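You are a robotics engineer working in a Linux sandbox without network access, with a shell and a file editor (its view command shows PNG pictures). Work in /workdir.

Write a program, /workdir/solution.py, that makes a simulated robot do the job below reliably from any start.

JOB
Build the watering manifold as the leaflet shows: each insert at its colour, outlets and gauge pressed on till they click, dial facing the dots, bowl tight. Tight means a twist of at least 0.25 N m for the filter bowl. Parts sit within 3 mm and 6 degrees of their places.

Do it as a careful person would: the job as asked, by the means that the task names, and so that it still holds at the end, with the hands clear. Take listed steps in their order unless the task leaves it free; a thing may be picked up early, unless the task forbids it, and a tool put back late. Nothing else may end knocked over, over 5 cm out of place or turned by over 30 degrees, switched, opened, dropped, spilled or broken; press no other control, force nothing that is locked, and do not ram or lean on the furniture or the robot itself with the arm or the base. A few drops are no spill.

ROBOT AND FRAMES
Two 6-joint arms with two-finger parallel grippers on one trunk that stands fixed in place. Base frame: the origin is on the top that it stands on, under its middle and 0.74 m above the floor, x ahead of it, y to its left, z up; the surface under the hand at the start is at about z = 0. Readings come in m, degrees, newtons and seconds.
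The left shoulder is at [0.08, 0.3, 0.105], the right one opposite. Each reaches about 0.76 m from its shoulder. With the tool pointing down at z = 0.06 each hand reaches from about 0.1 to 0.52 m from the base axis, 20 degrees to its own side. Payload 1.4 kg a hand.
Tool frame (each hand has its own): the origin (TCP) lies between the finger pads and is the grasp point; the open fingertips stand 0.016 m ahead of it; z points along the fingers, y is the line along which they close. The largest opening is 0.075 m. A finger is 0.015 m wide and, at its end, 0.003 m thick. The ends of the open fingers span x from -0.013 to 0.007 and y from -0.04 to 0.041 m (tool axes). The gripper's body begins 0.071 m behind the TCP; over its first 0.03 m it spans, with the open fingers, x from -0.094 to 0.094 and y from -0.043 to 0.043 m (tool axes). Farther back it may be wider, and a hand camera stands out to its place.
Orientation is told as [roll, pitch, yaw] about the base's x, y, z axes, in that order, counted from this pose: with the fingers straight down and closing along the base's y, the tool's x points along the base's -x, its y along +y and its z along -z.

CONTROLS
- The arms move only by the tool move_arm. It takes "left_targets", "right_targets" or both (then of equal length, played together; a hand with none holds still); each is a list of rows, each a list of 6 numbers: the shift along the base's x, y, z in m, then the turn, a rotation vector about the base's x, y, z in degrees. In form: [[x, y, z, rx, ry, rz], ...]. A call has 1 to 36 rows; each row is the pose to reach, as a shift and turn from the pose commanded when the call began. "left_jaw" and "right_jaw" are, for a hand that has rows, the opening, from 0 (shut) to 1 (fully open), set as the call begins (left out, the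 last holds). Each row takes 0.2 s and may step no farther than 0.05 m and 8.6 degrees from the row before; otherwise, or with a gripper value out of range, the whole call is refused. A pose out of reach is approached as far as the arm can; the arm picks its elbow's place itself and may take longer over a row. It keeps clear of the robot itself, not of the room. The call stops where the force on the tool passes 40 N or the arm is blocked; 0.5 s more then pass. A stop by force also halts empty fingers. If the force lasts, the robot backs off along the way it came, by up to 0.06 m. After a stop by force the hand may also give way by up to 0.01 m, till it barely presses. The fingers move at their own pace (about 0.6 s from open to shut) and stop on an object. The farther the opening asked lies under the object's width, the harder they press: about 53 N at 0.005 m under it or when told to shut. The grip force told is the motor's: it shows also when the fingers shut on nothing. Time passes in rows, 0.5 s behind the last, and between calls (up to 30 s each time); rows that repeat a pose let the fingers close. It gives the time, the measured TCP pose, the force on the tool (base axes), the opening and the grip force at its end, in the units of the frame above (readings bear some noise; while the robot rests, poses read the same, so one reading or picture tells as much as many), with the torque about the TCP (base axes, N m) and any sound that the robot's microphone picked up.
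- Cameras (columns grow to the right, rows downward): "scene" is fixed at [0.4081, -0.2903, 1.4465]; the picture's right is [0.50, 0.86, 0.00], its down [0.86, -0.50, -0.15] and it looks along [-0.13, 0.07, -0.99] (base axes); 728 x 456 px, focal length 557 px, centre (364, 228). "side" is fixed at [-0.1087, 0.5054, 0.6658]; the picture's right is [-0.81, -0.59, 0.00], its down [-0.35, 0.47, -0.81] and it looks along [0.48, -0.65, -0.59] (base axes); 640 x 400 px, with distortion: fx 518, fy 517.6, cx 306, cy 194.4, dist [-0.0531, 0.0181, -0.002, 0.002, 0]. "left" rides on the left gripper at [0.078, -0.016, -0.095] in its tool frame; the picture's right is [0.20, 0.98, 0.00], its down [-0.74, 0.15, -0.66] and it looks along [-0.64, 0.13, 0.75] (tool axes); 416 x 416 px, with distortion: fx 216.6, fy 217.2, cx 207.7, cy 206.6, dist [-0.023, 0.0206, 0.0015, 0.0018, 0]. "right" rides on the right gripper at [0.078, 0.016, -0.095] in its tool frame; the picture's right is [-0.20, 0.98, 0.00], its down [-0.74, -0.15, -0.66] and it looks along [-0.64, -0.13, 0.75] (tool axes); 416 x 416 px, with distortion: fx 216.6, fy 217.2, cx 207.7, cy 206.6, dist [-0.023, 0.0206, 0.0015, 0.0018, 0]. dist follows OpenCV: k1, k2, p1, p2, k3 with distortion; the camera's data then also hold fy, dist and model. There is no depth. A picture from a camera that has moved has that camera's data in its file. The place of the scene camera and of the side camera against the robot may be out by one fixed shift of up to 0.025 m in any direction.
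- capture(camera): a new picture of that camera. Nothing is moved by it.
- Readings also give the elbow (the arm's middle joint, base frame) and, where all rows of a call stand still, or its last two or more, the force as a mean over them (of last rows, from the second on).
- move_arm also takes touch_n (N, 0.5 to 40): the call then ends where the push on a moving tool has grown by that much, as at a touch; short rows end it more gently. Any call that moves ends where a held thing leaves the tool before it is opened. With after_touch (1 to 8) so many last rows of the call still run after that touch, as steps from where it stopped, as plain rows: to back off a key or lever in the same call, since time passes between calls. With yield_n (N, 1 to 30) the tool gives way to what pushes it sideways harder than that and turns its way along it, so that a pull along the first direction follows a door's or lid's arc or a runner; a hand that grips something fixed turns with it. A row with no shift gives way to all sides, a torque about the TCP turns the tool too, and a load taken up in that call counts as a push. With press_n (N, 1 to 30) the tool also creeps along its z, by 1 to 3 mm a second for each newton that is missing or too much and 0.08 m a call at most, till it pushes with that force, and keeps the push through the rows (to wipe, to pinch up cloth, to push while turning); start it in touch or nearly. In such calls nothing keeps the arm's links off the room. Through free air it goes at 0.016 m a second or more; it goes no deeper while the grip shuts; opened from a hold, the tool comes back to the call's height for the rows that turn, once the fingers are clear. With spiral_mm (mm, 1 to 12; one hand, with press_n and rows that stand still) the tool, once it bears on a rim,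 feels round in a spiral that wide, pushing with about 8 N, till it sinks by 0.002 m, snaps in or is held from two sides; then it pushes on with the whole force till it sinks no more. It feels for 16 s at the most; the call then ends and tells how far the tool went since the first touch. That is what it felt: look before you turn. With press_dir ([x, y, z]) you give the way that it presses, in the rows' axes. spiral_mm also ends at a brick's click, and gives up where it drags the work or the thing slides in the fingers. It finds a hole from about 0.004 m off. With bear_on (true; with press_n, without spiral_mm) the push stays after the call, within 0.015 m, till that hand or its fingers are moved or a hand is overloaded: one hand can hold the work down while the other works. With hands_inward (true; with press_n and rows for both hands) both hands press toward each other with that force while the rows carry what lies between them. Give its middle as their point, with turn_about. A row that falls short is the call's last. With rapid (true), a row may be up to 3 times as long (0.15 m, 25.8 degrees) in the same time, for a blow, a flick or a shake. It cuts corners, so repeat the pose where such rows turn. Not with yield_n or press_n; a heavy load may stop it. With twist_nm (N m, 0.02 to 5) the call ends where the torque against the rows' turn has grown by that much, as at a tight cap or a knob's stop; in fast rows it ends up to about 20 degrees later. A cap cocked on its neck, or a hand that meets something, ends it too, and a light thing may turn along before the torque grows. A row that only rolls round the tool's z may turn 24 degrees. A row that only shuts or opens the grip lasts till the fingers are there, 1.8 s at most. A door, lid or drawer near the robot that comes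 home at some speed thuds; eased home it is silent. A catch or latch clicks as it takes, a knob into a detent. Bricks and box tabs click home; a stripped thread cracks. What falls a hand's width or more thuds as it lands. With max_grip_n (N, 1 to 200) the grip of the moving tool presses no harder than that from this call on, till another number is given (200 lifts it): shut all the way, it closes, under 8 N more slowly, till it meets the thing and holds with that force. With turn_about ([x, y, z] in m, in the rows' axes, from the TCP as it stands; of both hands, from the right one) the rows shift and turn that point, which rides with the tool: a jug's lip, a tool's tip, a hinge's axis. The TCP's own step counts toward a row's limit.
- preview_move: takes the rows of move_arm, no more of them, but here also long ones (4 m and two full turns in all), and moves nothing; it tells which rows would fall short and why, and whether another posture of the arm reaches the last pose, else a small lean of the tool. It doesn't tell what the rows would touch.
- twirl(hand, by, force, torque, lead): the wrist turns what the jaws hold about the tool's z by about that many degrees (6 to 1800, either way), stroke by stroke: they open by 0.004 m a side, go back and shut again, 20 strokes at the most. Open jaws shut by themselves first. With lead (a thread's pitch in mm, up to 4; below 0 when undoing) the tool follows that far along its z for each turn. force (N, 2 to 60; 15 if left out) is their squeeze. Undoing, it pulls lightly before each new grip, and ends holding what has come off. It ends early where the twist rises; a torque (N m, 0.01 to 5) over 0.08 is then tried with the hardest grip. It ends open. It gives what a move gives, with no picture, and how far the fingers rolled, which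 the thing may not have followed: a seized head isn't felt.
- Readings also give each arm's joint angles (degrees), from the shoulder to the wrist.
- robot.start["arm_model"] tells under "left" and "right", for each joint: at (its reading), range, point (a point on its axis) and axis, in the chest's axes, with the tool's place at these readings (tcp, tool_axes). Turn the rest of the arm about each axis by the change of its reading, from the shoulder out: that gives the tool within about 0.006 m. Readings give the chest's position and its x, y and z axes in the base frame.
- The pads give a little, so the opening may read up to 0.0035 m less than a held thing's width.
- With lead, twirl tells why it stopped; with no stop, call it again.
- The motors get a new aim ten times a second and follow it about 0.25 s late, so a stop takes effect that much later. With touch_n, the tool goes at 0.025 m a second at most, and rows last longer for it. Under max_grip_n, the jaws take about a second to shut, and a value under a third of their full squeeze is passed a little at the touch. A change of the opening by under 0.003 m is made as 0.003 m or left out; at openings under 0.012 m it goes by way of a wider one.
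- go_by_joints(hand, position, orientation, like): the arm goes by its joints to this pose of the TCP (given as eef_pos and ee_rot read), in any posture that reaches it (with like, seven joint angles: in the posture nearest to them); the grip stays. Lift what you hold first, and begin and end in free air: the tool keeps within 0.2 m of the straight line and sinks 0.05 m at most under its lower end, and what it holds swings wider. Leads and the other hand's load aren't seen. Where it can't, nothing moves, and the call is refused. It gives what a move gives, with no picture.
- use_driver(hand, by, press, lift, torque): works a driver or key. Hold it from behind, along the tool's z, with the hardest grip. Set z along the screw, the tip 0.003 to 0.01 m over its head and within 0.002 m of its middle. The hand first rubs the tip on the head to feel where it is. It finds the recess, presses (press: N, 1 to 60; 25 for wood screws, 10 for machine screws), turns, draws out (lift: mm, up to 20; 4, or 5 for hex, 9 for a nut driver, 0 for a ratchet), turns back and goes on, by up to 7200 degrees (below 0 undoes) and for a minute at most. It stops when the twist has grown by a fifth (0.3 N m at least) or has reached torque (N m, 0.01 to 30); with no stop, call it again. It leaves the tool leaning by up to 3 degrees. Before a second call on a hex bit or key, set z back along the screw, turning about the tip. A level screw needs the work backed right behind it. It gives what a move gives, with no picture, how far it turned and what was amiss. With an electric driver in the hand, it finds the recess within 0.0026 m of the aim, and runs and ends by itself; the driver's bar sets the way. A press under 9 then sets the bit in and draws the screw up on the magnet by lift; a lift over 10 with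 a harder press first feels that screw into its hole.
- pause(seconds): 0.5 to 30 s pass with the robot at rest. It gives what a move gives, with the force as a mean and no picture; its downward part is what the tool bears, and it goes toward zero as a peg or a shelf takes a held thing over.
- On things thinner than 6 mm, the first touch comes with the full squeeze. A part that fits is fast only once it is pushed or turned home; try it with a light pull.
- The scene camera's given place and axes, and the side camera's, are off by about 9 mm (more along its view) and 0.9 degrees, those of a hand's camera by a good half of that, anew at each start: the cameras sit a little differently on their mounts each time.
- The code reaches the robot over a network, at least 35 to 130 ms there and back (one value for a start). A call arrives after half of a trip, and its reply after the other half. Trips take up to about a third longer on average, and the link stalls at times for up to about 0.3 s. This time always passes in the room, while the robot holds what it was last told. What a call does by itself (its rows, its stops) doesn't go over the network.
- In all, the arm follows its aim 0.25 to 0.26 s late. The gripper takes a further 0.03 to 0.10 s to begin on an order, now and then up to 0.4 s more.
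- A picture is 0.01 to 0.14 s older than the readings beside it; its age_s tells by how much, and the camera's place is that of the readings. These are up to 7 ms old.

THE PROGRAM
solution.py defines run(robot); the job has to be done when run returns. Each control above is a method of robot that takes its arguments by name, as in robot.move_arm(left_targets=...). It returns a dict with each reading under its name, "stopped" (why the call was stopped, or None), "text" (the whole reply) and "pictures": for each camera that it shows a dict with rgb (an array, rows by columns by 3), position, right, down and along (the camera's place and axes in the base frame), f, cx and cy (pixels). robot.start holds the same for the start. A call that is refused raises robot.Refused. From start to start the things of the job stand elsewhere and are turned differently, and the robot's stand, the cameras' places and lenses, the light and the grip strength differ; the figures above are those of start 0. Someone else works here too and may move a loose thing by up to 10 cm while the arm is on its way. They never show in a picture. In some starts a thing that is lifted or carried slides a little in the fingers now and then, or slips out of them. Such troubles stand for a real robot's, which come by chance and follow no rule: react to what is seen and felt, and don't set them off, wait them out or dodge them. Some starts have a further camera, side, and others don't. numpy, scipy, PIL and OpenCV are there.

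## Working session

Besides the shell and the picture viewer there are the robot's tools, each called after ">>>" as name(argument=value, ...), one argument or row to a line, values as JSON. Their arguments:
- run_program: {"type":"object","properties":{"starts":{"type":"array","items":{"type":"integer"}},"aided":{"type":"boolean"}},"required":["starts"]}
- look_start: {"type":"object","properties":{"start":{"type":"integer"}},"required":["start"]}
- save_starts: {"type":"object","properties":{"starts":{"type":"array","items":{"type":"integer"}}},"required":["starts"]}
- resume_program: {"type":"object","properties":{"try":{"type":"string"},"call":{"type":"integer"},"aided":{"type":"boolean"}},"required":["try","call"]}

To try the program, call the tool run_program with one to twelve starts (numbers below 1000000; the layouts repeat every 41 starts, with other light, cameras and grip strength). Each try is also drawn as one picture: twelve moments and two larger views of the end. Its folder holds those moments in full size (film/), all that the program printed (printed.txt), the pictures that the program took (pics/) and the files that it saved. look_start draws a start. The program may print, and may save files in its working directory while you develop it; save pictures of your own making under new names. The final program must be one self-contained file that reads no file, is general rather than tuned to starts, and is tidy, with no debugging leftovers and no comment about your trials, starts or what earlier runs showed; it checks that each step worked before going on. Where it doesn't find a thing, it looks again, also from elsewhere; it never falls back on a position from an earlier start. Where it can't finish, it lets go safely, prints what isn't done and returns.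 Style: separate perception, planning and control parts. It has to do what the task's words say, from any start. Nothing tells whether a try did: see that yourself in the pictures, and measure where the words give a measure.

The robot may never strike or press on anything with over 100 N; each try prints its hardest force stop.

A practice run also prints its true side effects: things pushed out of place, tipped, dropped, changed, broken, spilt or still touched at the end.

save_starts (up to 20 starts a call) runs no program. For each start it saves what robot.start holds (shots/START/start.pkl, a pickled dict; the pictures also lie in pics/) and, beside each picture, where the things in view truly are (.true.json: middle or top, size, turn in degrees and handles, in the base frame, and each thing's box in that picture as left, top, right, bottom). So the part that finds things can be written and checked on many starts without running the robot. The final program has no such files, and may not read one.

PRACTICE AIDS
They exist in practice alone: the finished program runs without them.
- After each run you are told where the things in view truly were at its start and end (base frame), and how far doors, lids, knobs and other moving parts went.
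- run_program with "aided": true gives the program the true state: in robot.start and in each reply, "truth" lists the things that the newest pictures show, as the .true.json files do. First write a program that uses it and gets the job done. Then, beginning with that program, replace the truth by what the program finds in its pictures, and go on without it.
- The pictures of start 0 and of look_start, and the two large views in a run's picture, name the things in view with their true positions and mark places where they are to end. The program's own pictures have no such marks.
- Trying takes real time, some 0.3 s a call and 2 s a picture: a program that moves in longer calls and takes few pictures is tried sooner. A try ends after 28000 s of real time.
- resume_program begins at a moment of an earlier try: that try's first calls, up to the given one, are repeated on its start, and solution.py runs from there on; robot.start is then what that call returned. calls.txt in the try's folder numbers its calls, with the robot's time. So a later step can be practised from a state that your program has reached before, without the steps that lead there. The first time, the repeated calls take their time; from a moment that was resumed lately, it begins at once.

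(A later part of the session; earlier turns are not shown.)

```bash
cd /workdir && cat src/d_planning.py
```

```text
# ======================================================================================
# Planning
# ======================================================================================

# ----- The room that the robot takes. -----

def lattice(low, high, spacing):
    """Points on the faces of a box."""
    lines = [np.linspace(a, b, int(np.ceil((b - a) / spacing)) + 1) for a, b in zip(low, high)]
    points = np.array(list(itertools.product(*lines)))
    return points[(np.isclose(points, low) | np.isclose(points, high)).any(1)]


@functools.lru_cache(maxsize=None)
def hand_points(side, narrowest, widest):
    """Points of the hand in the tool frame, for a range of openings, and a margin for each."""
    points = []
    for z in (16, 13, 9, 4, -2, -9, -17, -26, -38, -51, -64):
        back = max(-7 - (FINGER_TIP - z) * 88 / 67, -95)
        outer = widest / 2 + np.interp(-z, -FINGER_Z, FINGER_THICK)
        for x in np.linspace(back, 7, int((7 - back) / (4.5 + (FINGER_TIP - z) / 8)) + 2):
            points += [(x, sign * y, z) for sign in (-1, 1) for y in {narrowest / 2, widest / 2, outer}]
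    aside = 16 if side == "right" else -16
    camera = [(x, aside + y, z) for x, z in ((86, -86), (101, -108), (90, -125), (62, -102), (35, -115))
              for y in (-18, 0, 18)]
    points = np.vstack([points, lattice((-92, -45, -130), (4, 45, -71), 20), camera])
    return points, 1 + 6 * np.minimum((FINGER_TIP - points[:, 2]) / 90, 1)


def limb_points(links):
    """Centres of balls of LIMB_RADIUS that hold the elbow, the forearm, the wrist and the motor that juts from it."""
    elbow, crank = links[2][:3, 3], place(links[2], (-60, 0, 60))
    wrist = place(links[3], [(0, 0, 74), (-40, 0, 74), (-80, 0, 62), (-80, 0, 86)])
    underside = place(links[1], [(50, 0, 264), (45, 0, 200)])
    return np.vstack([elbow, np.linspace(crank, links[3][:3, 3], 4), wrist, place(links[5], (0, 0, 30)), underside])


LIMB_RADIUS = 42.0


def to_segment(points, start, end):
    line = end - start
    return length(points - start - np.outer(np.clip((points - start) @ line / (line @ line), 0, 1), line))


def fixed_solids(board):
    """The walls, the arms' feet and the mast between them."""
    solids = [Solid(shift(*point), np.array([radius, radius, 45.0]), True)
              for point, radius in zip(MAST, (55, 40, 40, 40, 40, 40, 40, 90, 90))]
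    solids += [Solid(board @ shift(*(WORK_AREA[1] + 130) * side), np.array([*(2000 - 1900 * side), 2000.0]))
               for side in np.eye(2)]
    for x, y, _ in ARM_BASE.values():
        solids += [Solid(shift(x, y, 10), np.array([42.0, 105, 12])),
                   Solid(shift(x, y, 80), np.array([90.0, 90, 80]), True)]
    return solids


def arm_solids(side, joints):
    links = link_poses(side, joints)
    balls = np.vstack([np.linspace(links[1][:3, 3], links[2][:3, 3], 4), limb_points(links)])
    return [Solid(shift(*ball), np.full(3, LIMB_RADIUS + 12), True) for ball in balls] + [
        Solid(links[-1] @ shift(-44, 0, -57), np.array([62.0, 70, 83])),
        Solid(links[-1] @ shift(60, 0, -105), np.array([55.0, 45, 35]))]


def clearances(arm, room, joints, hand):
    """Height of the hand over the bench, and the gaps of hand and arm to the room and to itself."""
    links = arm.calibration.foot @ link_poses(arm.side, joints + arm.calibration.error(joints))
    local, margins = hand
    points, limbs = place(links[-1], local), limb_points(links)
    own = min(to_segment(points, links[1][:3, 3], links[2][:3, 3]).min(), to_segment(points, *limbs[[1, 4]]).min())
    gaps = np.r_[room.gaps(points, margins), room.gaps(limbs, LIMB_RADIUS), own - LIMB_RADIUS]
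    return min((points[:, 2] - margins).min(), limbs[:, 2].min() - LIMB_RADIUS), gaps


def least_gap(arm, room, tool, hand):
    """The room that the arm has with its tool at this pose; far below zero if it doesn't reach there."""
    joints = arm.joints_for(tool)
    return clearances(arm, room, joints, hand)[1].min() if joint_margin(joints) > -1 else -np.inf


def backed(tool, way):
    """The pose so many mm up from this one, in the plane of the pads, so that the fingers pass by a part."""
    return shift(*way * unit(UP - tool[2, 1] * tool[:3, 1])) @ tool


# ----- Routes through free air. -----

def raised(arm, joints, hand, height):
    """Joints that hold the hand's lowest point at the height, straight up if the arm can."""
    tool = arm.calibration.tool(joints)
    if place(tool, hand[0])[:, 2].min() >= height:
        return joints
    outward = unit((tool[:3, 3] - ARM_BASE[arm.side]) * (1, 1, 0))
    ways = itertools.product(range(0, 61, 5), range(-75, 151, 25))
    for tilt, back in sorted(ways, key=lambda way: way[0] + abs(way[1]) / 2):
        pose = nudged(tool, np.r_[-back * outward, tilt * np.cross(outward, UP)])
        option = arm.joints_for(shift(z=height - place(pose, hand[0])[:, 2].min()) @ pose)
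        if joint_margin(option) > 1:
            return option
    return joints


def is_free(arm, room, path, hand, wanted):
    """Whether the path keeps the wanted gap, or near its ends the gap that it has there."""
    steps = [path[0]]
    for start, end in zip(path, path[1:]):
        count = int(np.abs((end - start) * (1, 1, 1, 0.6, 0.5, 0.3)).max() / 2.5) + 1
        steps += list(np.linspace(start, end, count + 1)[1:])
    run = np.r_[0, np.cumsum(np.abs(np.diff(steps, axis=0)).max(1))]

    def least(joints):
        height, gaps = clearances(arm, room, joints, hand)
        return min(height, gaps.min())

    needed = np.minimum(wanted, np.minimum(least(steps[0]) + run / 2, least(steps[-1]) + (run[-1] - run) / 2) - 3)
    order = np.random.default_rng(0).permutation(len(steps))
    return all(least(steps[k]) >= needed[k] for k in order)


def plan_route(arm, room, goal, hand, cruise=95.0):
    """Joint waypoints from where the arm is to the goal: up, across and down. None if there is none."""
    start, random = arm.joints, np.random.default_rng(0)
    for wanted in (18, 8):
        for height in cruise + np.array([0, 35, 70, 120, 180]):
            first, last = raised(arm, start, hand, height), raised(arm, goal, hand, height)
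            path = [start, first, raised(arm, (first + last) / 2, hand, height), last, goal]
            if is_free(arm, room, path, hand, wanted):
                return path[1:]
        for scatter in np.linspace(5, 40, 120):
            first, last = (raised(arm, end, hand, random.uniform(0, cruise + 60)) for end in (start, goal))
            middle = np.clip((first + last) / 2 + random.normal(size=6) * scatter, JOINT_LOW + 3, JOINT_HIGH - 3)
            path = [start, first, raised(arm, middle, hand, cruise), last, goal]
            if is_free(arm, room, path, hand, wanted):
                return path[1:]
    return None


# ----- Places to look from and to wait at. -----

def stretch(joints):
    """A cost for an elbow that is nearly straight, where the arm sways and is hard to steer."""
    return np.maximum(48 - joints[..., 2], 0) / 8


OPEN_SPOTS = ((0.03, -0.36, 1), (0.03, -0.65, 1), (-0.5, -0.4, 1), (0.5, -0.4, 1))     # of a hand's picture, best first


def aimed(arm, point, tools, distances, spot=OPEN_SPOTS[0]):
    """Joints that put the point at a spot of the picture, and the lines of sight."""
    mount = arm.calibration.mount
    sights = tools[:, :3, :3] @ mount[:3, :3] @ unit(np.array(spot))
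    tools[:, :3, 3] = point - sights * distances[:, None] - tools[:, :3, :3] @ mount[:3, 3]
    return arm.joints_for(tools), sights


def viewpoints(arm, room, point, hand, distances=(170, 210, 260, 330), slant=0.0, avoid=None, axis=None):
    """Joint angles that show the point at about the slant from above, the handiest first.

    They keep away from the eye that is to be avoided, and look along the axis if one is given.
    """
    radial = heading(point - ARM_BASE[arm.side])
    options = np.array(list(itertools.product(distances, range(-105, 106, 15), range(-65, 36, 10), (-25, 0, 25))))
    tools = np.array([hand_pose(point, radial + yaw, pitch) @ turn(0, roll) for _, yaw, pitch, roll in options])
    for spot in OPEN_SPOTS:
        joints, sights = aimed(arm, point, tools, options[:, 0], spot)
        cost = (options[:, 0] / 50 + np.abs(np.arccos(-sights[:, 2]) / RAD - slant) / 12
                + length((joints - arm.joints) / 120) + np.abs(options[:, 3]) / 50 + stretch(joints))
        if avoid is not None:
            cost += 6 * np.exp(-length(sights - unit(point - avoid)) ** 2 / 0.25)
        if axis is not None:
            cost += 25 * np.maximum(0.6 - np.abs(sights @ axis), 0)
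        reachable = np.flatnonzero(joint_margin(joints) > 3)
        for k in reachable[np.argsort(cost[reachable])]:
            height, gaps = clearances(arm, room, joints[k], hand)
            ray = point - np.outer(np.arange(55, options[k, 0], 8), sights[k])
            if height > 45 and gaps.min() > 20 and room.gaps(ray).min() > 6:
                yield joints[k]


def calibration_views(arm, room, board, hand, seed, count=9):
    """Postures that show the board and differ much from one another, in the order of a short tour."""
    random = np.random.default_rng(seed)
    points = place(board, random.uniform((-240, -10, 30), (80, -10, 30), (4000, 3)))
    tools = np.array([hand_pose(point, heading(point - ARM_BASE[arm.side]) + random.uniform(-100, 100),
                                random.uniform(-55, 35)) @ turn(0, random.uniform(-30, 30)) for point in points])
    distances = np.linspace(170, 420, len(points))
    joints, sights = aimed(arm, points, tools, distances)
    options = []
    for k in np.flatnonzero((joint_margin(joints) > 5) & (stretch(joints) < 1) & (sights[:, 2] < -0.55)):
        if distances[k] > 300 and len(options) > 150:
            break
        height, gaps = clearances(arm, room, joints[k], hand)
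        if height > 85 and gaps.min() > 20:
            options.append(joints[k])
    if not options:
        return []
    options, weights = np.array(options), np.array([1.5, 1, 1, 1, 1.5, 0.6])
    plainest = np.argmin(np.abs(options[:, 4:]).sum(1) + np.abs(options[:, 1:4].sum(1) - 165))
    chosen = [options[plainest]]
    while len(chosen) < count:
        chosen.append(options[np.min([length((options - other) * weights) for other in chosen], axis=0).argmax()])
    tour = [chosen.pop(0)]
    while chosen:
        tour.append(chosen.pop(np.argmin(length(np.array(chosen) - tour[-1]))))
    return tour


def bench_grid(world, spacing, nearest, farthest, border):
    """Points of the work area, less a border, at such a distance from an arm's foot."""
    grid = np.dstack(np.meshgrid(np.arange(10.0, 720, spacing), np.arange(-760.0, 500, spacing), 0)).reshape(-1, 3)
    reach = np.min([length((grid - base)[:, :2]) for base in ARM_BASE.values()], axis=0)
    return grid[(within_work_area(world.board, grid) > border) & (reach > nearest) & (reach < farthest)]


def search_points(world, start):
    """Where to look for a lost part, from the start outward."""
    large = Room([solid for thing in world.things if thing.kind in ("board", "leaflet", "case") for solid in thing.solids])
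    points = [point for point in bench_grid(world, 150, 60, 640, 40) + 15 * UP if large.gaps(point[None]).min() > -20]
    return sorted([start, *points], key=lambda point: length(point - start))


def folded(swing):
    return np.array([swing, -35.0, 105, 80, 0, 0])


# ----- Where the parts go. -----

@dataclass(eq=False)
class Seat:
    """A part's place on the board, told by the height of its foot."""
    kind: str
    name: str
    x: float
    clear: float            # just over its place
    entered: float          # as deep as it goes without force, or as the hand takes it
    home: float
    tilt: float = 90.0      # the most that the hand may be tilted on it
    lead_in: float = 1.5    # how far under the clear height a peg has to be in line
    fast: bool = False      # whether the part in it has been pushed or turned home

    @property
    def caught(self):
        """The height under which a part has found its way in."""
        return min((self.clear + self.entered) / 2, self.entered + 14)

    def pose(self, board, height=None):
        return board @ shift(self.x, 0, self.home if height is None else height)

    def holds(self, board, pose):
        """Whether a part at this pose stands in the seat, though perhaps not all the way down, or turned."""
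        miss = gap(self.pose(board), pose)
        return length(miss[:2]) < 3.5 and miss[2] < self.clear - self.home - 1.5 and lean(pose) < 14

    def has_cocked(self, board, part):
        """Whether the part is a ring that is part of the way down the neck."""
        aside = length((part.middle - self.pose(board)[:3, 3])[:2])
        return part.kind == "ring" and aside < 6 and part.middle[2] < NECK_TOP + 1

    def is_filled(self, board, pose):
        miss = gap(self.pose(board), pose)
        return length(miss[:2]) < 3 and -3 < miss[2] < 2.1 and lean(pose) < 5 and (self.kind != "gauge" or abs(miss[5]) < 4)


def leaflet_steps():
    """The seats that each step of the leaflet fills."""
    ports = list(zip(COLOURS, PORT_X))
    return [[Seat(colour, f"{colour} insert", x, PORT_TOP, 52, 43) for colour, x in ports],
            [Seat("outlet", f"outlet at the {colour} dot", x, 71, 43, 42) for colour, x in ports],
            [Seat("ring", "seal ring", HEAD_X, NECK_TOP, 58, 42)],
            [Seat("screen", "filter screen", HEAD_X, NECK_TOP, 43, 42, lead_in=-0.8)],
            [Seat("bowl", "filter bowl", HEAD_X, 115, 57, BOWL_HOME, tilt=26)],
            [Seat("gauge", "gauge", GAUGE_X, GAUGE_PORT_TOP, 47, 44)]]


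def over_seat(seat, board, hold, mount, spin, height):
    """The tool's pose for a part at this height over its seat.

    A peg comes to its hole along the camera's line of sight, since a picture tells well what
    is in line, but not so well how far off it is.
    """
    tool = seat.pose(board, height) @ turn(2, spin) @ inverse(hold)
    if seat.kind in PEGS:
        sight = tool[:3, :3] @ (hold - mount)[:3, 3]
        slope = sight[:2] / max(-sight[2], length(sight[:2]))
        tool[:2, 3] -= slope * np.clip(height - seat.clear, -seat.lead_in, 4)
    return tool


def stroke_ends(arm, room, hand, tool_at, now):
    """The spins between which the hand can turn freely, to either side of the present one."""
    ends = []
    for step in (6, -6):
        spin = now
        while abs(spin - now) < 260:
            joints = arm.joints_for(tool_at(spin + step))
            if joint_margin(joints) < 3 or clearances(arm, room, joints, hand)[1].min() < 3:
                break
            spin += step
        ends.append(spin)
    return ends


@dataclass(eq=False)
class Station:
    """A way for a part to rest. Any of the poses will do; the hand comes and goes from rise mm above."""
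    poses: np.ndarray
    rise: float = 25.0
    cost: float = 0.0
    seat: Seat = None       # if the part is to be entered there
< truncated lines 313-317 >
... in ([0] if kind == "gauge" else range(0, 360, 15))])


def free_spots(world, room, count=7):
    """Points of the bench with bare room around them, spread over where the arms reach well."""
    grid = bench_grid(world, 20, 170, 450, 120)
    free = np.array([room.gaps(point[None] + 10 * UP, enough=110).min() for point in grid])
    keep = (free > 62) & world.seen_bare(grid)
    merit = free - 0.05 * length(grid - world.board[:3, 3]) + 0.3 * np.minimum(within_work_area(world.board, grid), 240)
    grid, merit, spots = grid[keep], merit[keep], []
    while len(grid) and len(spots) < count:
        spots.append(grid[merit.argmax()])
        far = length(grid - spots[-1]) > 105
        grid, merit = grid[far], merit[far]
    return spots


def resting_stations(kind, spots, lying_too):
    """Where a part can be put down in order to take it again in another way."""
    stations = []
    for x, y, _ in spots:
        if kind != "gauge":
            stations.append(Station(spins(kind, flat(x, y, 0)), cost=1.5))
        if lying_too and kind not in ("ring", "screen"):
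            stations += [Station(spins(kind, lying(kind, x, y, yaw, 0, flip)), cost=2.0)
                         for yaw in range(0, 360, 30) for flip in range(1 + (kind == "gauge"))]
    return stations


def seat_stations(seat, board):
    """The seat as the end of a part's way and, for the gauge, as a stand in which it faces some other way."""
    depth = seat.entered if seat.kind == "ring" else seat.home
    pose, rise = seat.pose(board, depth), seat.clear - depth + 8
    stands = [Station(spins(seat.kind, pose @ turn(2, yaw)), rise, 2.0 * (yaw > 0), seat)
              for yaw in range(0, 360 if seat.kind == "gauge" else 1, 20)]
    return stands[0], stands[1:]


# ----- Grasps, and chains of them that bring a part to its place. -----

@dataclass(eq=False)
class Grasp:
    """hold is the part's pose in the tool frame."""
    hold: np.ndarray
    width: float
    opening: float
    cost: float = 0.0

    @property
    def tilt(self):
        """Of the hand against the part's axis; positive if that raises the camera."""
        return np.arctan2(self.hold[0, 2], -self.hold[2, 2]) / RAD


SHALLOW, TIP, PAD, HALFWAY, DEEP, DEEPEST = (0, 19), (1, 12.5), (-1, 10), (-1, 4), (-5, 0), (-9, -14)
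ACROSS = (-70, -90, -110, 70, 90, 110)
TILTS = (0, -12, -24, -34, -42, -50, -58, 12, 24, 34, 40, 46, 54, *ACROSS, -122, -132, -141, 124)


def by_the_ends(tall, pad):
    return [(tall, shift(z=tall / 2) @ turn(0, way), pad, (0, 5, 10), 2) for way in (90, -90)]


# For each part: the width that is gripped, where on the part that is, which spot of the pads goes there,
# the hand's tilts, and a cost. The ring is soft, so it is taken by its wall. The costly grips get parts out
# of corners and from afar.
GRIPS = {
    **dict.fromkeys(COLOURS, [(17, shift(z=z), pad, TILTS, cost)
                              for z, pad, cost in ((20, PAD, 0), (21, TIP, 0.1), (24, TIP, 0.2))] + by_the_ends(28, PAD)),
    "outlet": [(30, shift(z=z), pad, TILTS, cost)
               for z, pad, cost in ((26, PAD, 0), (30, PAD, 0.1), (22, DEEP, 0.2), (28, TIP, 0.3))]
              + [(30, shift(z=12), TIP, (-90, -110, -132, -141), 1)] + by_the_ends(54, HALFWAY),
    "ring": [(8.5, shift(0, y, 3), (0, FINGER_TIP), [0], 0) for y in (-23.7, 23.7)],
    "screen": [(24, shift(z=z), PAD, TILTS, cost) for z, cost in ((56, 0), (42, 0.1))],
    "bowl": [(49, shift(z=z), pad, TILTS, cost) for z, pad, cost in ((52, PAD, 0), (50, DEEP, 0.1), (45, DEEPEST, 0.2))]
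            + [(49, shift(z=z), TIP, TILTS[13:], 1) for z in (28, 56)],
    "gauge": [(20, flat(0, 0, spin, 45), PAD, TILTS, 0) for spin in (0, 180)]
             + [(44, flat(0, 0, spin, 45), pad, TILTS, cost) for spin in (90, -90) for pad, cost in ((PAD, 0.3), (TIP, 0.4))]
             + [(44, shift(z=45) @ turn(1, skew) @ turn(2, spin), pad, tilts, cost)
                for skew in (-50, -25, 0, 25, 50) for spin in (90, -90)
                for pad, tilts, cost in ((TIP, ACROSS, 1), (SHALLOW, (-80, -90, -100, 80, 90, 100), 2))]
             + [(14, flat(0, 0, spin, 16), TIP, (90, 110), 1.5) for spin in (90, -90)],
}


@functools.lru_cache(maxsize=None)
def grasps_for(kind):
    grasps = []
    for width, spot, (x, z), tilts, cost in GRIPS[kind]:
        for tilt, (slack, extra) in itertools.product(tilts, ((13, 0), (7, 0.8))):
            tool = spot @ DOWN @ turn(1, tilt) @ shift(-x, 0, -z)
            grasps.append(Grasp(inverse(tool), width, width + slack, cost + extra))
    return grasps


def between_fingers(hold, meant):
    """Where closing fingers put a part that lay a little off the hold that was meant."""
    middle = place(inverse(meant), (0, 0, 10))
    return nudged(meant, gap(meant, hold, middle) * (1, 0, 1, 0, 1, 0), (0, 0, 10))


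@dataclass
class Transfer:
    """One pick and one put, each as the pose of the tool, and the cost of the chain that it begins."""
    arm: object
    grasp: Grasp
    pick: np.ndarray
    put: np.ndarray
    station: Station
    is_last: bool
    cost: float

    def spin(self, board):
        """How the part is turned against the board where it is put."""
        return heading((inverse(board) @ self.put @ self.grasp.hold)[:, 0])


def posture_costs(arm, station, grasps):
    """For each grasp and pose of a station: the tool's pose, the joints and how awkward they are."""
    tools = station.poses[None] @ np.array([inverse(grasp.hold) for grasp in grasps])[:, None]
    joints = arm.joints_for(tools)
    margin = np.minimum(joint_margin(joints), joint_margin(arm.joints_for(shift(z=station.rise) @ tools)))
    cost = 1.5 * np.exp(-margin / 4) + np.abs(joints[..., 5]) / 400 + 3 * np.abs(tools[..., 2, 1]) + stretch(joints)
    if station.seat is not None:
        tilts = np.array([[grasp.tilt] for grasp in grasps])
        cost = cost + np.abs(tilts) / 60 + np.maximum(-tilts - 20, 0) / 25
        cost = np.where(np.abs(tilts) > station.seat.tilt, np.inf, cost)
    possible = (margin > 1.5) & (tools[..., 2, 2] < -0.4) & (np.abs(tools[..., 2, 1]) < 0.5)
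    return tools, joints, np.where(possible, cost, np.inf)


def blindness(arm, room, station, tool):
    """A cost for something that stands between the hand's camera and the station's seat, or its part."""
    eye = (tool @ arm.calibration.mount)[:3, 3] + station.rise * UP
    if station.seat is None:
        return 2.5 * (room.gaps(np.linspace(place(tool, (0, 0, 4)), eye, 15)).min() < 0)
    return 1.0 * (room.gaps(np.linspace(np.r_[station.poses[0][:2, 3], station.seat.clear + 3], eye, 15)).min() < 0)


def overhang(arm, room, joints, hand):
    """A cost for something that is in the way as the hand rises from a posture."""
    return 4.0 * any(clearances(arm, room, raised(arm, joints, hand, height), hand)[1].min() < 0 for height in (60, 110))


def plan_transfer(kind, stations, arms, rooms, give=0.0, held=None, regrasp=False):
    """The first transfer of the best chain from the first station to the last, or None.

    The chain is chosen by the cost of its postures; its clearances are then checked, and it
    is chosen anew until all its links have been checked. The hand may overlap things by give.
    If the part is held already, held is the arm and the grasp that the chain begins with; it
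    may then fall the last few mm onto the bench. With regrasp, that grasp goes to no seat.
    """
    grasps = grasps_for(kind) + ([held[1]] if held else [])
    holds = list(itertools.product(range(len(arms)), range(len(grasps))))
    postures = [[posture_costs(arm, station, grasps) for arm in arms] for station in stations]
    costs = np.array([np.concatenate([cost.min(1) for _, _, cost in row]) for row in postures])
    hold_costs = np.array([2 + arms[a].reluctance + grasps[g].cost for a, g in holds])
    rest_costs = np.array([station.cost for station in stations])
    checked = {}
    if held:
        first = holds.index((arms.index(held[0]), len(grasps) - 1))
        costs[0] = np.inf
        costs[0, first], checked[0, first] = 0, None
        costs[[regrasp and station.seat is not None for station in stations], first] = np.inf

    def check(node, hold):
        a, g = holds[hold]
        tools, joints, cost = (table[g] for table in postures[node][a])
        hand = hand_points(arms[a].side, grasps[g].width, grasps[g].opening)
        lowest = -0.3 - give / 3 if g < len(grasps_for(kind)) else -8
        costs[node, hold], checked[node, hold] = np.inf, None
        for k in np.argsort(cost):
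            if cost[k] >= costs[node, hold] - 0.1:
                break
            height, gaps = clearances(arms[a], rooms[a], joints[k], hand)
            if height > lowest and gaps.min() > -give:
                total = cost[k] + np.exp(-gaps / 4).sum() + max(-height, 0) / 4
                total += blindness(arms[a], rooms[a], stations[node], tools[k])
                total += overhang(arms[a], rooms[a], joints[k], hand)
                if total < costs[node, hold]:
                    costs[node, hold], checked[node, hold] = total, tools[k]

    while True:
        to_go = np.r_[np.full(len(stations) - 1, np.inf), 0]
        for _ in range(4):
            putting = costs + (to_go + rest_costs)[:, None]
            putting[0] = np.inf
            picking = costs + hold_costs + putting.min(0)
            to_go[:-1] = picking.min(1)[:-1]
        if np.isinf(to_go[0]):
            return None
        node, links = 0, []
        while node != len(stations) - 1 and len(links) < 10:
            hold = picking[node].argmin()
            links += [(node, hold), (putting[:, hold].argmin(), hold)]
            node = links[-1][0]
        unchecked = [link for link in links if link not in checked]
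        if not unchecked:
            a, g = holds[links[0][1]]
            transfer = Transfer(arms[a], grasps[g], checked[links[0]], checked[links[1]], stations[links[1][0]],
                                len(links) == 2, to_go[0])
            transfer.chain = [(arms[holds[h][0]].side[0], round(grasps[holds[h][1]].tilt), round(lean(stations[n].poses[0]))) for n, h in links[1::2]]  #DBG
            return transfer
        for link in set(unchecked):
            check(*link)


def room_for(arm, arms, world, without=None):
    """What an arm has to keep clear of, with the other arm where it waits."""
    others = [solid for other in arms if other is not arm for solid in arm_solids(other.side, other.waiting)]
    return Room(fixed_solids(world.board) + others + world.solids(without))


def plan_part(part, seat, arms, world, held=None, regrasp=False):
    """The next transfer on a part's way to its seat: straight there if that is handy, else by way of the bench."""
    rooms = [room_for(arm, arms, world, part) for arm in arms]
    first = Station(spins(part.kind, part.pose))
    last, stands = seat_stations(seat, world.board)
    best = plan_transfer(part.kind, [first, last], arms, rooms, 0, held, regrasp)
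    if best is not None and best.cost < 8:
        return best
    spots = free_spots(world, rooms[0])
    for lying_too, give, enough in ((False, 0, 12), (True, 0, np.inf), (True, 2, np.inf), (True, 4, np.inf)):
        stations = [first, *resting_stations(part.kind, spots, lying_too), *stands, last]
        best = plan_transfer(part.kind, stations, arms, rooms, give, held, regrasp)
        if best is not None and best.cost < enough:
            break
    return best


def plan_put_down(part, arms, world, held):
    """A transfer that lays the held part on a free spot of the bench: at rest, or else as low as it goes. Or None."""
    rooms = [room_for(arm, arms, world, part) for arm in arms]
    spots = free_spots(world, rooms[0])
    tipped = [Thing(part.kind, hand_pose(np.zeros(3), 0, pitch) @ held[1].hold) for pitch in range(-45, 36, 10)]
    tipped.sort(key=lambda thing: thing.middle[2] - thing.points[:, 2].min())
    lowered = [shift(*-thing.middle[:2], -thing.points[:, 2].min()) @ thing.pose for thing in tipped]
    unsteady = [Station(np.array([flat(x, y, yaw) @ pose for yaw in range(0, 360, 30)]))
                for pose in lowered for x, y, _ in spots]
    for station in resting_stations(part.kind, spots, True) + unsteady:
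        transfer = plan_transfer(part.kind, [Station(spins(part.kind, part.pose)), station], arms, rooms, 2, held)
        if transfer is not None:
            return transfer
    return None


def roomier(room, hand, tool, least):
    """A level shift of at least so many mm, and little more, that gives the hand more room."""
    points = place(tool, hand[0])
    steps = np.vstack([circle(least + extra, count=16) for extra in (0, 1, 2)])
    return shift(*min(steps, key=lambda step: np.exp(-room.gaps(points + step, hand[1]) / 2).sum() + 0.1 * length(step)))


def first_free(arm, room, hand, options, least=3.0):
    """The first of the options, each a run of tool poses, that the arm can go through. None if there is none."""
    def is_clear(joints):
        height, gaps = clearances(arm, room, joints, hand)
        return height > 0 and gaps.min() > least

    for tools in options:
        path = arm.joints_for(np.array(tools))
        if joint_margin(path).min() > 2 and stretch(path).max() < 3 and all(map(is_clear, path)):
            return tools
    return None


def plan_turn(arm, room, hand, pivot, angle):
    """Tool poses that turn the hand by the angle about the vertical through the pivot, either way round."""
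    tool, ways = arm.tool, (angle, angle - 360 * np.sign(angle))
    steps = (np.linspace(0, way, int(abs(way) / 6) + 2)[1:] for way in ways)
    options = ([nudged(tool, np.r_[0, 0, 0, step * UP], pivot) for step in way] for way in steps)
    return first_free(arm, room, hand, options, 0)


def plan_rake(arm, room, part):
    """Tool poses that lay the shut fingers, turned on their side, over a far part and draw it in."""
    outward = unit((part.middle - ARM_BASE[arm.side]) * (1, 1, 0))
    tip = np.r_[part.middle[:2], max(part.points[:, 2].max() - 10, 8)]
    options = []
    for beyond, pitch, roll in itertools.product((40, 32, 24, 16, 10), (-56, -62, -68, -48, -40), (90, -90)):
        tool = hand_pose(tip + beyond * outward, heading(outward), pitch) @ turn(2, roll) @ shift(z=-FINGER_TIP)
        options.append([shift(z=30) @ tool, tool, shift(*-(2 * beyond + 15) * outward) @ tool])
    return first_free(arm, room, hand_points(arm.side, 0, 0), options)


def plan_tamp(arm, room, seat, board, ring):
    """Tool poses that bring the fingertips down beside the neck, one of them onto the ring's high side."""
    hand, centre = hand_points(arm.side, TAMP_OPENING, TAMP_OPENING), seat.pose(board)[:3, 3]
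    yaws = [heading(ring.pose[:, 2]) + side + skew for skew in (0, 20, -20, 40, -40, 60, -60) for side in (90, -90)]
    return first_free(arm, room, hand, ([hand_pose(centre + (FINGER_TIP + z) * UP, yaw, pitch) for z in (35, 26, 8)]
                                        for yaw in yaws for pitch in (0, -20)))


TAMP_OPENING = 46
```

```bash
cd /workdir && cat src/f_job.py | head -380
```

```text
# ======================================================================================
# The job
# ======================================================================================

GRIP_FORCE = {"screen": 15, "bowl": 30}
CLICKING, LOOSE_FITS = ("outlet", "gauge"), ("ring", "screen")
PUSHES, FIRM_PUSH = (5, 10, 16, 22, 28, 34), 25     # N
MOST_BEND = 17.0                        # of a joint in a push; for more, the part is taken again from above
RETRY_OFFSETS = (0, 1.5, -1.5)          # toward the camera's side, for the tries with one grasp
FEELING_RADII = (1.5, 2.5, 3.5)
THREAD_PITCH, THREAD_TURNS = 3.0, 3.2
BOWL_HOLD, BOWL_OPENING = inverse(shift(z=48) @ DOWN @ shift(5, 0, 0)), 64
# The bowl is run on with a grip that slips before the thread can suffer, then tightened with firmer ones.
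# The twists are readings, which hold some 0.1 N m of the wrist's own friction.
RUNNING_GRIP, TIGHTENING_GRIPS, SNUG_TWIST, TIGHT_TWIST = 12, (24, 40), 0.24, 0.55
MISHAPS = (Setback, ValueError, IndexError, cv2.error)      # a picture may leave a fit with nothing to work on


@dataclass
class Load:
    """A part in a hand, with the hold that it had when it was last known for sure."""
    arm: Arm
    kind: str
    grasp: Grasp
    anchor: np.ndarray
    entries: int = 0        # how often it was lowered into its seat

    @property
    def part(self):
        return Thing(self.kind, self.arm.tool @ self.grasp.hold)

    @property
    def is_gripped(self):
        return -3.5 < self.arm.opening - self.grasp.width < 4


@contextlib.contextmanager
def charging(grasp):
    """Puts a setback down to the grasp, so that another one is preferred from then on."""
    try:
        yield
    except Setback:
        grasp.cost += 3
        raise


class Job:
    def __init__(self, robot):
        self.robot = robot
        self.arms = [Arm(robot, "right"), Arm(robot, "left")]
        self.arms[1].reluctance = 2.5
        self.world = None
        self.load = None
        self.begun = None           # the part that was let go last, while it is known to be there
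        self.misled = None          # where the camera was for a part that then wasn't picked up
        self.missed = None          # where a part didn't show when the hand was over it
        self.astray = None          # where a part was last known that has gone to some other place

    # ----- Getting about. -----

    def room(self, arm, without=None):
        return room_for(arm, self.arms, self.world, without)

    def hand(self, arm):
        """Points of the hand and of what it holds, with wide margins while the arm isn't calibrated."""
        opening = round(arm.opening)
        points, margins = hand_points(arm.side, opening, opening)
        if self.load is not None and self.load.arm is arm:
            held = place(self.load.grasp.hold, SHAPES[self.load.kind].points[::4])
            points, margins = np.vstack([points, held]), np.r_[margins, np.ones(len(held))]
        return points, margins + (30 if len(arm.calibration.sightings) < 4 else 0)

    def nearest_arm(self, point):
        return min(self.arms, key=lambda arm: length(point - ARM_BASE[arm.side]) + 60 * arm.reluctance)

    def travel(self, arm, goal):
        """Takes the arm to a posture, once the other one is out of the way."""
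        for other in self.arms:
            if other is not arm and length(other.joints - other.waiting) > 5:
                self.park(other)
        arm.find_aim()
        path = plan_route(arm, self.room(arm), goal, self.hand(arm))
        if path is None:
            raise NoWay("there is no free way")
        arm.follow([path[0], *path[:-1], *path[-2:]])
        if arm.is_off_aim:
            arm.find_aim()
            arm.follow([goal])

    def lift(self, arm):
        """Raises the hand off the work."""
        hand = self.hand(arm)
        height = min(place(arm.tool, hand[0])[:, 2].min() + 25, 150)
        arm.line(arm.calibration.tool(raised(arm, arm.joints, hand, height)), 7)

    def park(self, arm, swings=None):
        arm.find_aim()
        for swing in swings or ((-55, -20, 20) if arm.side == "right" else (20, 0, -20)):
            path = plan_route(arm, self.room(arm), folded(swing), self.hand(arm))
            if path is not None:
                arm.follow(path)
                arm.waiting = arm.joints
                return
        raise Setback(f"the {arm.side} arm can't be drawn back")

    # ----- Seeing. -----

    def hide_robot(self, view, arms):
        hide_robot(view, {arm.side: arm.joints + arm.calibration.error(arm.joints) for arm in arms}, 20)

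    def survey(self):
        """Takes in the scene camera's picture, with the board as its landmark."""
        picture = self.robot.capture(camera="scene")["pictures"]["scene"]
        view = View(picture, told_camera(picture))
        seen = find_board(view).pose
        if self.world is None:
            self.world = World(flat(*seen[:2, 3], heading(seen[:, 0])))
        view.pose = self.world.board @ inverse(seen) @ view.pose
        self.hide_robot(view, self.arms)
        view.picture = picture  #DBG
        self.world.survey(view)
        shot(view, self.world.things, "survey")  #DBG

    def survey_twice(self):
        """Surveys the bench with the right arm drawn back to either side in turn, since it hides some of it."""
        for swings in ((35, 0, -55), None):
            self.park(self.arms[0], swings)
            self.park(self.arms[1])
            self.survey()

    def calibrate(self, arm):
        """Learns how the arm truly stands, from several views of the board."""
        calibration, leading = arm.calibration, arm is self.arms[0]
        for tour in range(3):
            if len(calibration.sightings) >= 6:
                return
            for posture in calibration_views(arm, self.room(arm), self.world.board, self.hand(arm), tour):
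                self.travel(arm, posture)
                view, board = arm.look(), self.world.board
                pivot = view.on_plane([view.centre - (0, 60)], 30)[0]
                doubt = np.interp(len(calibration.sightings), (0, 1, 4), (70, 25, 10))
                fit = sight_board(view, board, self.world.mounted(), pivot, doubt)
                trace("calibrate", posture.round(), fit and (fit.support, fit.share, gap(board, fit.pose, place(inverse(board), pivot))))  #DBG
                if fit is not None:
                    calibration.add(arm.joints, view, fit, place(inverse(board), pivot))
                    self.world.move(calibration.solve(board, leading) @ inverse(board))
        if len(calibration.sightings) < 6:
            arm.reluctance += 5
            raise Setback(f"the {arm.side} hand's camera doesn't find the board")

    def look_at(self, arm, point, **options):
        """A close picture of the point, taken by this arm if it can."""
        others = [other for other in self.arms if other is not arm and length(point - ARM_BASE[other.side]) < 600]
        for looking in (arm, *others):
            self.calibrate(looking)
            postures = viewpoints(looking, self.room(looking), point, self.hand(looking), **options)
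            for posture in itertools.islice(postures, 0, 17, 8):
                with contextlib.suppress(NoWay):
                    self.travel(looking, posture)
                    view = looking.look()
                    self.hide_robot(view, [other for other in self.arms if other is not looking])
                    return view
        raise NoWay("there is no place to look from")

    def search(self, seat):
        """Looks for the seat's part: in the seat, from above, and then from near by all over the bench."""
        start, self.astray = self.world.board[:3, 3] if self.astray is None else self.astray, None
        if length((start - seat.pose(self.world.board)[:3, 3])[:2]) < 25 and start[2] > 0:
            with contextlib.suppress(Setback):
                return self.verify(self.nearest_arm(start), seat)
        self.astray = None
        self.survey_twice()
        points = search_points(self.world, start * (1, 1, 0) + 15 * UP)
        while not self.world.loose(seat.kind):
            if not points:
                raise Setback("it isn't seen anywhere")
            point = points.pop(0)
            with contextlib.suppress(Setback):
                view = self.look_at(self.nearest_arm(point), point, distances=(230, 280))
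                self.world.observe(view, point, 220)
                shot(view, self.world.things, "search_" + seat.kind)  #DBG
        return None

    def choose(self, seat):
        """The arm and the loose part with which the seat is easiest to fill."""
        options = []
        for part in self.world.loose(seat.kind):
            transfer = plan_part(part, seat, self.arms, self.world)
            arm, cost = (transfer.arm, transfer.cost) if transfer else (self.nearest_arm(part.middle), 100)
            options.append((cost, arm, part))
        return min(options, key=lambda option: option[0])[1:]

    def sight_part(self, arm, part, **options):
        """Takes in a close picture of a part and its neighbours. Gives it, and the part as it shows there or None."""
        view, known = self.look_at(arm, part.middle, **options), list(self.world.things)
        self.world.observe(view, part.middle, 170)
        shot(view, self.world.things, "inspect_" + part.kind)  #DBG
        seen = min((thing for thing in self.world.loose(part.kind) if thing not in known),
                   key=lambda thing: length(thing.middle - part.middle), default=None)
        if seen is not None and (part not in self.world.things or length(seen.middle - part.middle) < 40):
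            self.world.forget(part)
            return view, seen
        return view, None

    def inspect(self, arm, part):
        """The part as close pictures show it."""
        seen = None
        with contextlib.suppress(NoWay):
            is_upright_bowl = part.kind == "bowl" and not 45 < lean(part.pose) < 135
            view, seen = self.sight_part(arm, part, slant=35 if is_upright_bowl else 15, avoid=self.misled)
            self.misled = view.eye
            if seen is None:
                view, seen = self.sight_part(arm, part, slant=30, avoid=view.eye, distances=(210, 260, 330))
            if seen is not None and seen.kind in COLOURS:
                seen = self.sight_part(arm, seen, slant=35, avoid=view.eye)[1] or seen
                cross_check(view, seen)
            for _ in range(2):
                if seen is not None and seen.kind == "gauge" and (abs(facing(view, seen.pose)) < 0.45 or seen.share < 0.5):
                    view, again = self.sight_part(arm, seen, slant=45, avoid=view.eye, axis=seen.pose[:3, 1])
                    seen = again or seen
        if seen is None:
            self.world.doubt(part)
            self.astray = part.middle
            raise Setback("it isn't where it was seen")
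        return seen

    def check_load(self, seated=False):
        """Measures how the part sits in the hand; gives the rest of the picture.

        In its seat a part is half hidden, so what is measured there isn't built on later.
        """
        load = self.load
        arm, view, part = load.arm, load.arm.look(), load.part
        if not load.is_gripped:
            raise Setback("it has slipped")
        part.sunk = seated and load.kind == "gauge"
        close = self.world.unblocked(view_of_load(view, arm.tool, arm.opening), part)
        fit = sight_load(close, part.shape, arm.tool, load.anchor, load.entries > 0 and not seated)
        hold = inverse(arm.tool) @ fit.pose
        slide = gap(load.anchor, hold, SHAPES[load.kind].middle)
        trace("load", slide, fit.support, fit.share, arm.opening)  #DBG
        shot(view, [Thing(load.kind, fit.pose)], "load")  #DBG
        if fit.share > 0.35:
            load.grasp.hold = hold
            if length(slide * (1, 1, 1, 0.5, 0.5, 0.5)) > 4 and not seated:
                load.anchor = hold
        return view.without(load.part.points)

    def sight_seat(self, view, seat, board):
        """The board as a picture near the seat shows it."""
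        fit = sight_uprights(view, board) if seat.kind == "gauge" else None
        fit = fit or sight_board(view, board, self.world.mounted(), place(board, (seat.x, 0, 50)), 2.5)
        trace("sight", fit and (fit.support, fit.share, gap(board, fit.pose, (seat.x, 0, 50))))  #DBG
        return fit.pose if fit else board

    def views_of(self, arm, part):
        """Pictures of a part in its seat that are slanted enough to tell its height, as many as are asked for."""
        view = arm.look()
        sight = view.eye - part.middle
        if part.kind != "gauge" and length(sight) < 200 and unit(sight)[2] < np.cos(22 * RAD):
            yield view
        for _ in range(2):
            view = self.look_at(arm, part.middle, slant=50, avoid=view.eye, axis=self.world.board[:3, 1])
            yield view

    def verify(self, arm, seat, part=None):
        """Measures how a part stands in its seat."""
        self.world.forget(part)
        part, self.begun = Thing(seat.kind, seat.pose(self.world.board), seat.kind in PEGS), None
        self.world.things.append(part)
        try:
            for view in self.views_of(arm, part):
                board = self.sight_seat(view.without(part.points), seat, self.world.board)
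                view = self.world.unblocked(view, part)
                fit = sight_seated(view, seat.kind, seat.pose(board))
                trace("verify", seat.name, gap(seat.pose(np.eye(4)), inverse(board) @ fit.pose), fit.support, fit.share, truth_near(fit.pose))  #DBG
                shot(view, [Thing(part.kind, fit.pose, part.kind in PEGS)], "verify")  #DBG
                if bears_out(view, part, fit):
                    part.pose, self.begun = self.world.board @ inverse(board) @ fit.pose, part
                    if seat.is_filled(self.world.board, part.pose):
                        break
        finally:
            if self.begun is None:
                self.world.forget(part)
                self.astray = part.middle
        if self.begun is None:
            raise Setback("it isn't seen in its place")

    # ----- Handling. -----

    def sight_pick(self, part, transfer, room, hand):
        """Looks at a part from just over it. Gives the tool's pose for picking it up as it shows there.

        A part that doesn't show, as in the hand's shade, is trusted to be there once it has been found there anew.
        """
        view = self.world.unblocked(transfer.arm.look(), part)
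        fit = sight_placed(view, part)
        trace("pregrasp", gap(part.pose, fit.pose, part.shape.middle), fit.support, fit.share)  #DBG
        shot(view, [Thing(part.kind, fit.pose, part.sunk)], "pregrasp")  #DBG
        if not bears_out(view, part, fit):
            if self.missed is None or length(part.middle - self.missed) > 12:
                self.missed, self.astray = part.middle, part.middle if part.middle[2] > BODY_TOP else None
                raise Setback("it isn't where it was seen")
            if fit.share < 0.4:
                return transfer.pick
        meant, part.pose = fit.pose @ inverse(part.pose) @ transfer.pick, fit.pose
        planned, left = (least_gap(transfer.arm, room, tool, hand) for tool in (transfer.pick, meant))
        if left < min(planned, 0) - 5:
            self.begun = part
            raise Setback("the hand has no room as the part lies now")
        return meant

    def reach_around(self, part, transfer):
        """Lowers the open fingers around a part, a little aside if they are held up. Gives the pose that was meant."""
        arm, grasp = transfer.arm, transfer.grasp
        room, hand = self.room(arm, part), hand_points(arm.side, grasp.opening, grasp.opening)
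        arm.grip(grasp.opening + 20)
        with charging(grasp):
            self.travel(arm, arm.joints_for(backed(transfer.pick, 25)))
        meant = self.sight_pick(part, transfer, room, hand)
        with charging(grasp):
            for least in (0, 2, 3.5):
                goal = roomier(room, hand, transfer.pick, least) @ meant
                arm.line(backed(goal, 16), jaw=grasp.opening)
                arm.settle(backed(goal, 16), 1.2 if length(gap(goal, meant)) < 0.5 else 0.8, (0, 0, 10), 3)
                arm.line(goal, 8)
                arm.settle(goal, 1.0, (0, 0, 10), 3)
                trace("reached", gap(meant, goal)[:2], gap(goal, arm.tool), arm.force)  #DBG
                if gap(goal, arm.tool)[2] < 4.5:
                    return meant
            raise Setback("the fingers are held up")

    def pick(self, part, transfer):
        """Closes the hand on a part."""
        arm, grasp = transfer.arm, transfer.grasp
        self.calibrate(arm)
        meant = self.reach_around(part, transfer)
        hold = between_fingers(inverse(arm.tool) @ meant @ grasp.hold, grasp.hold)
        arm.grip(0, GRIP_FORCE.get(part.kind, 200))
        trace("gripped", arm.opening)  #DBG
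        load = Load(arm, part.kind, Grasp(hold, grasp.width, grasp.opening), hold)
        if not load.is_gripped:
            arm.grip(grasp.opening)
            grasp.cost += 1
            raise Setback("the fingers didn't get hold of it")
        self.world.forget(part)
        self.load, self.misled, self.missed, arm.clicks = load, None, None, 0

    def release(self):
        """Opens the hand and lifts it off the part, which is given back."""
        arm, part = self.load.arm, self.load.part
        arm.grip(self.load.grasp.opening)
        self.load = None
        self.world.things.append(part)
        if abs(arm.tool[2, 1]) > 0.15:
            arm.line(backed(arm.tool, 20), 7)
        self.lift(arm)
        return part

    def carry(self, transfer):
        """Takes the part in the hand to just over where the transfer puts it. Gives its pose there."""
        self.travel(transfer.arm, transfer.arm.joints_for(shift(z=transfer.station.rise) @ transfer.put))
        return transfer.put @ self.load.grasp.hold

    def set_down(self, pose):
        """Lowers the part to the pose and lets go."""
        self.check_load()
        arm, hold = self.load.arm, self.load.grasp.hold
        tool = pose @ inverse(hold)
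        arm.line(shift(z=6) @ tool)
        arm.settle(shift(z=6) @ tool, 1.2, place(hold, SHAPES[self.load.kind].middle), 2)
        arm.descend([shift(z=z) @ tool for z in (3, 0, -2, -4, -6, -8)])
        arm.relax()
        trace("set down", gap(pose, self.load.part.pose), arm.force)  #DBG
        self.begun = self.release()
        self.begun.pose = pose

    def enter(self, seat, spin):
```

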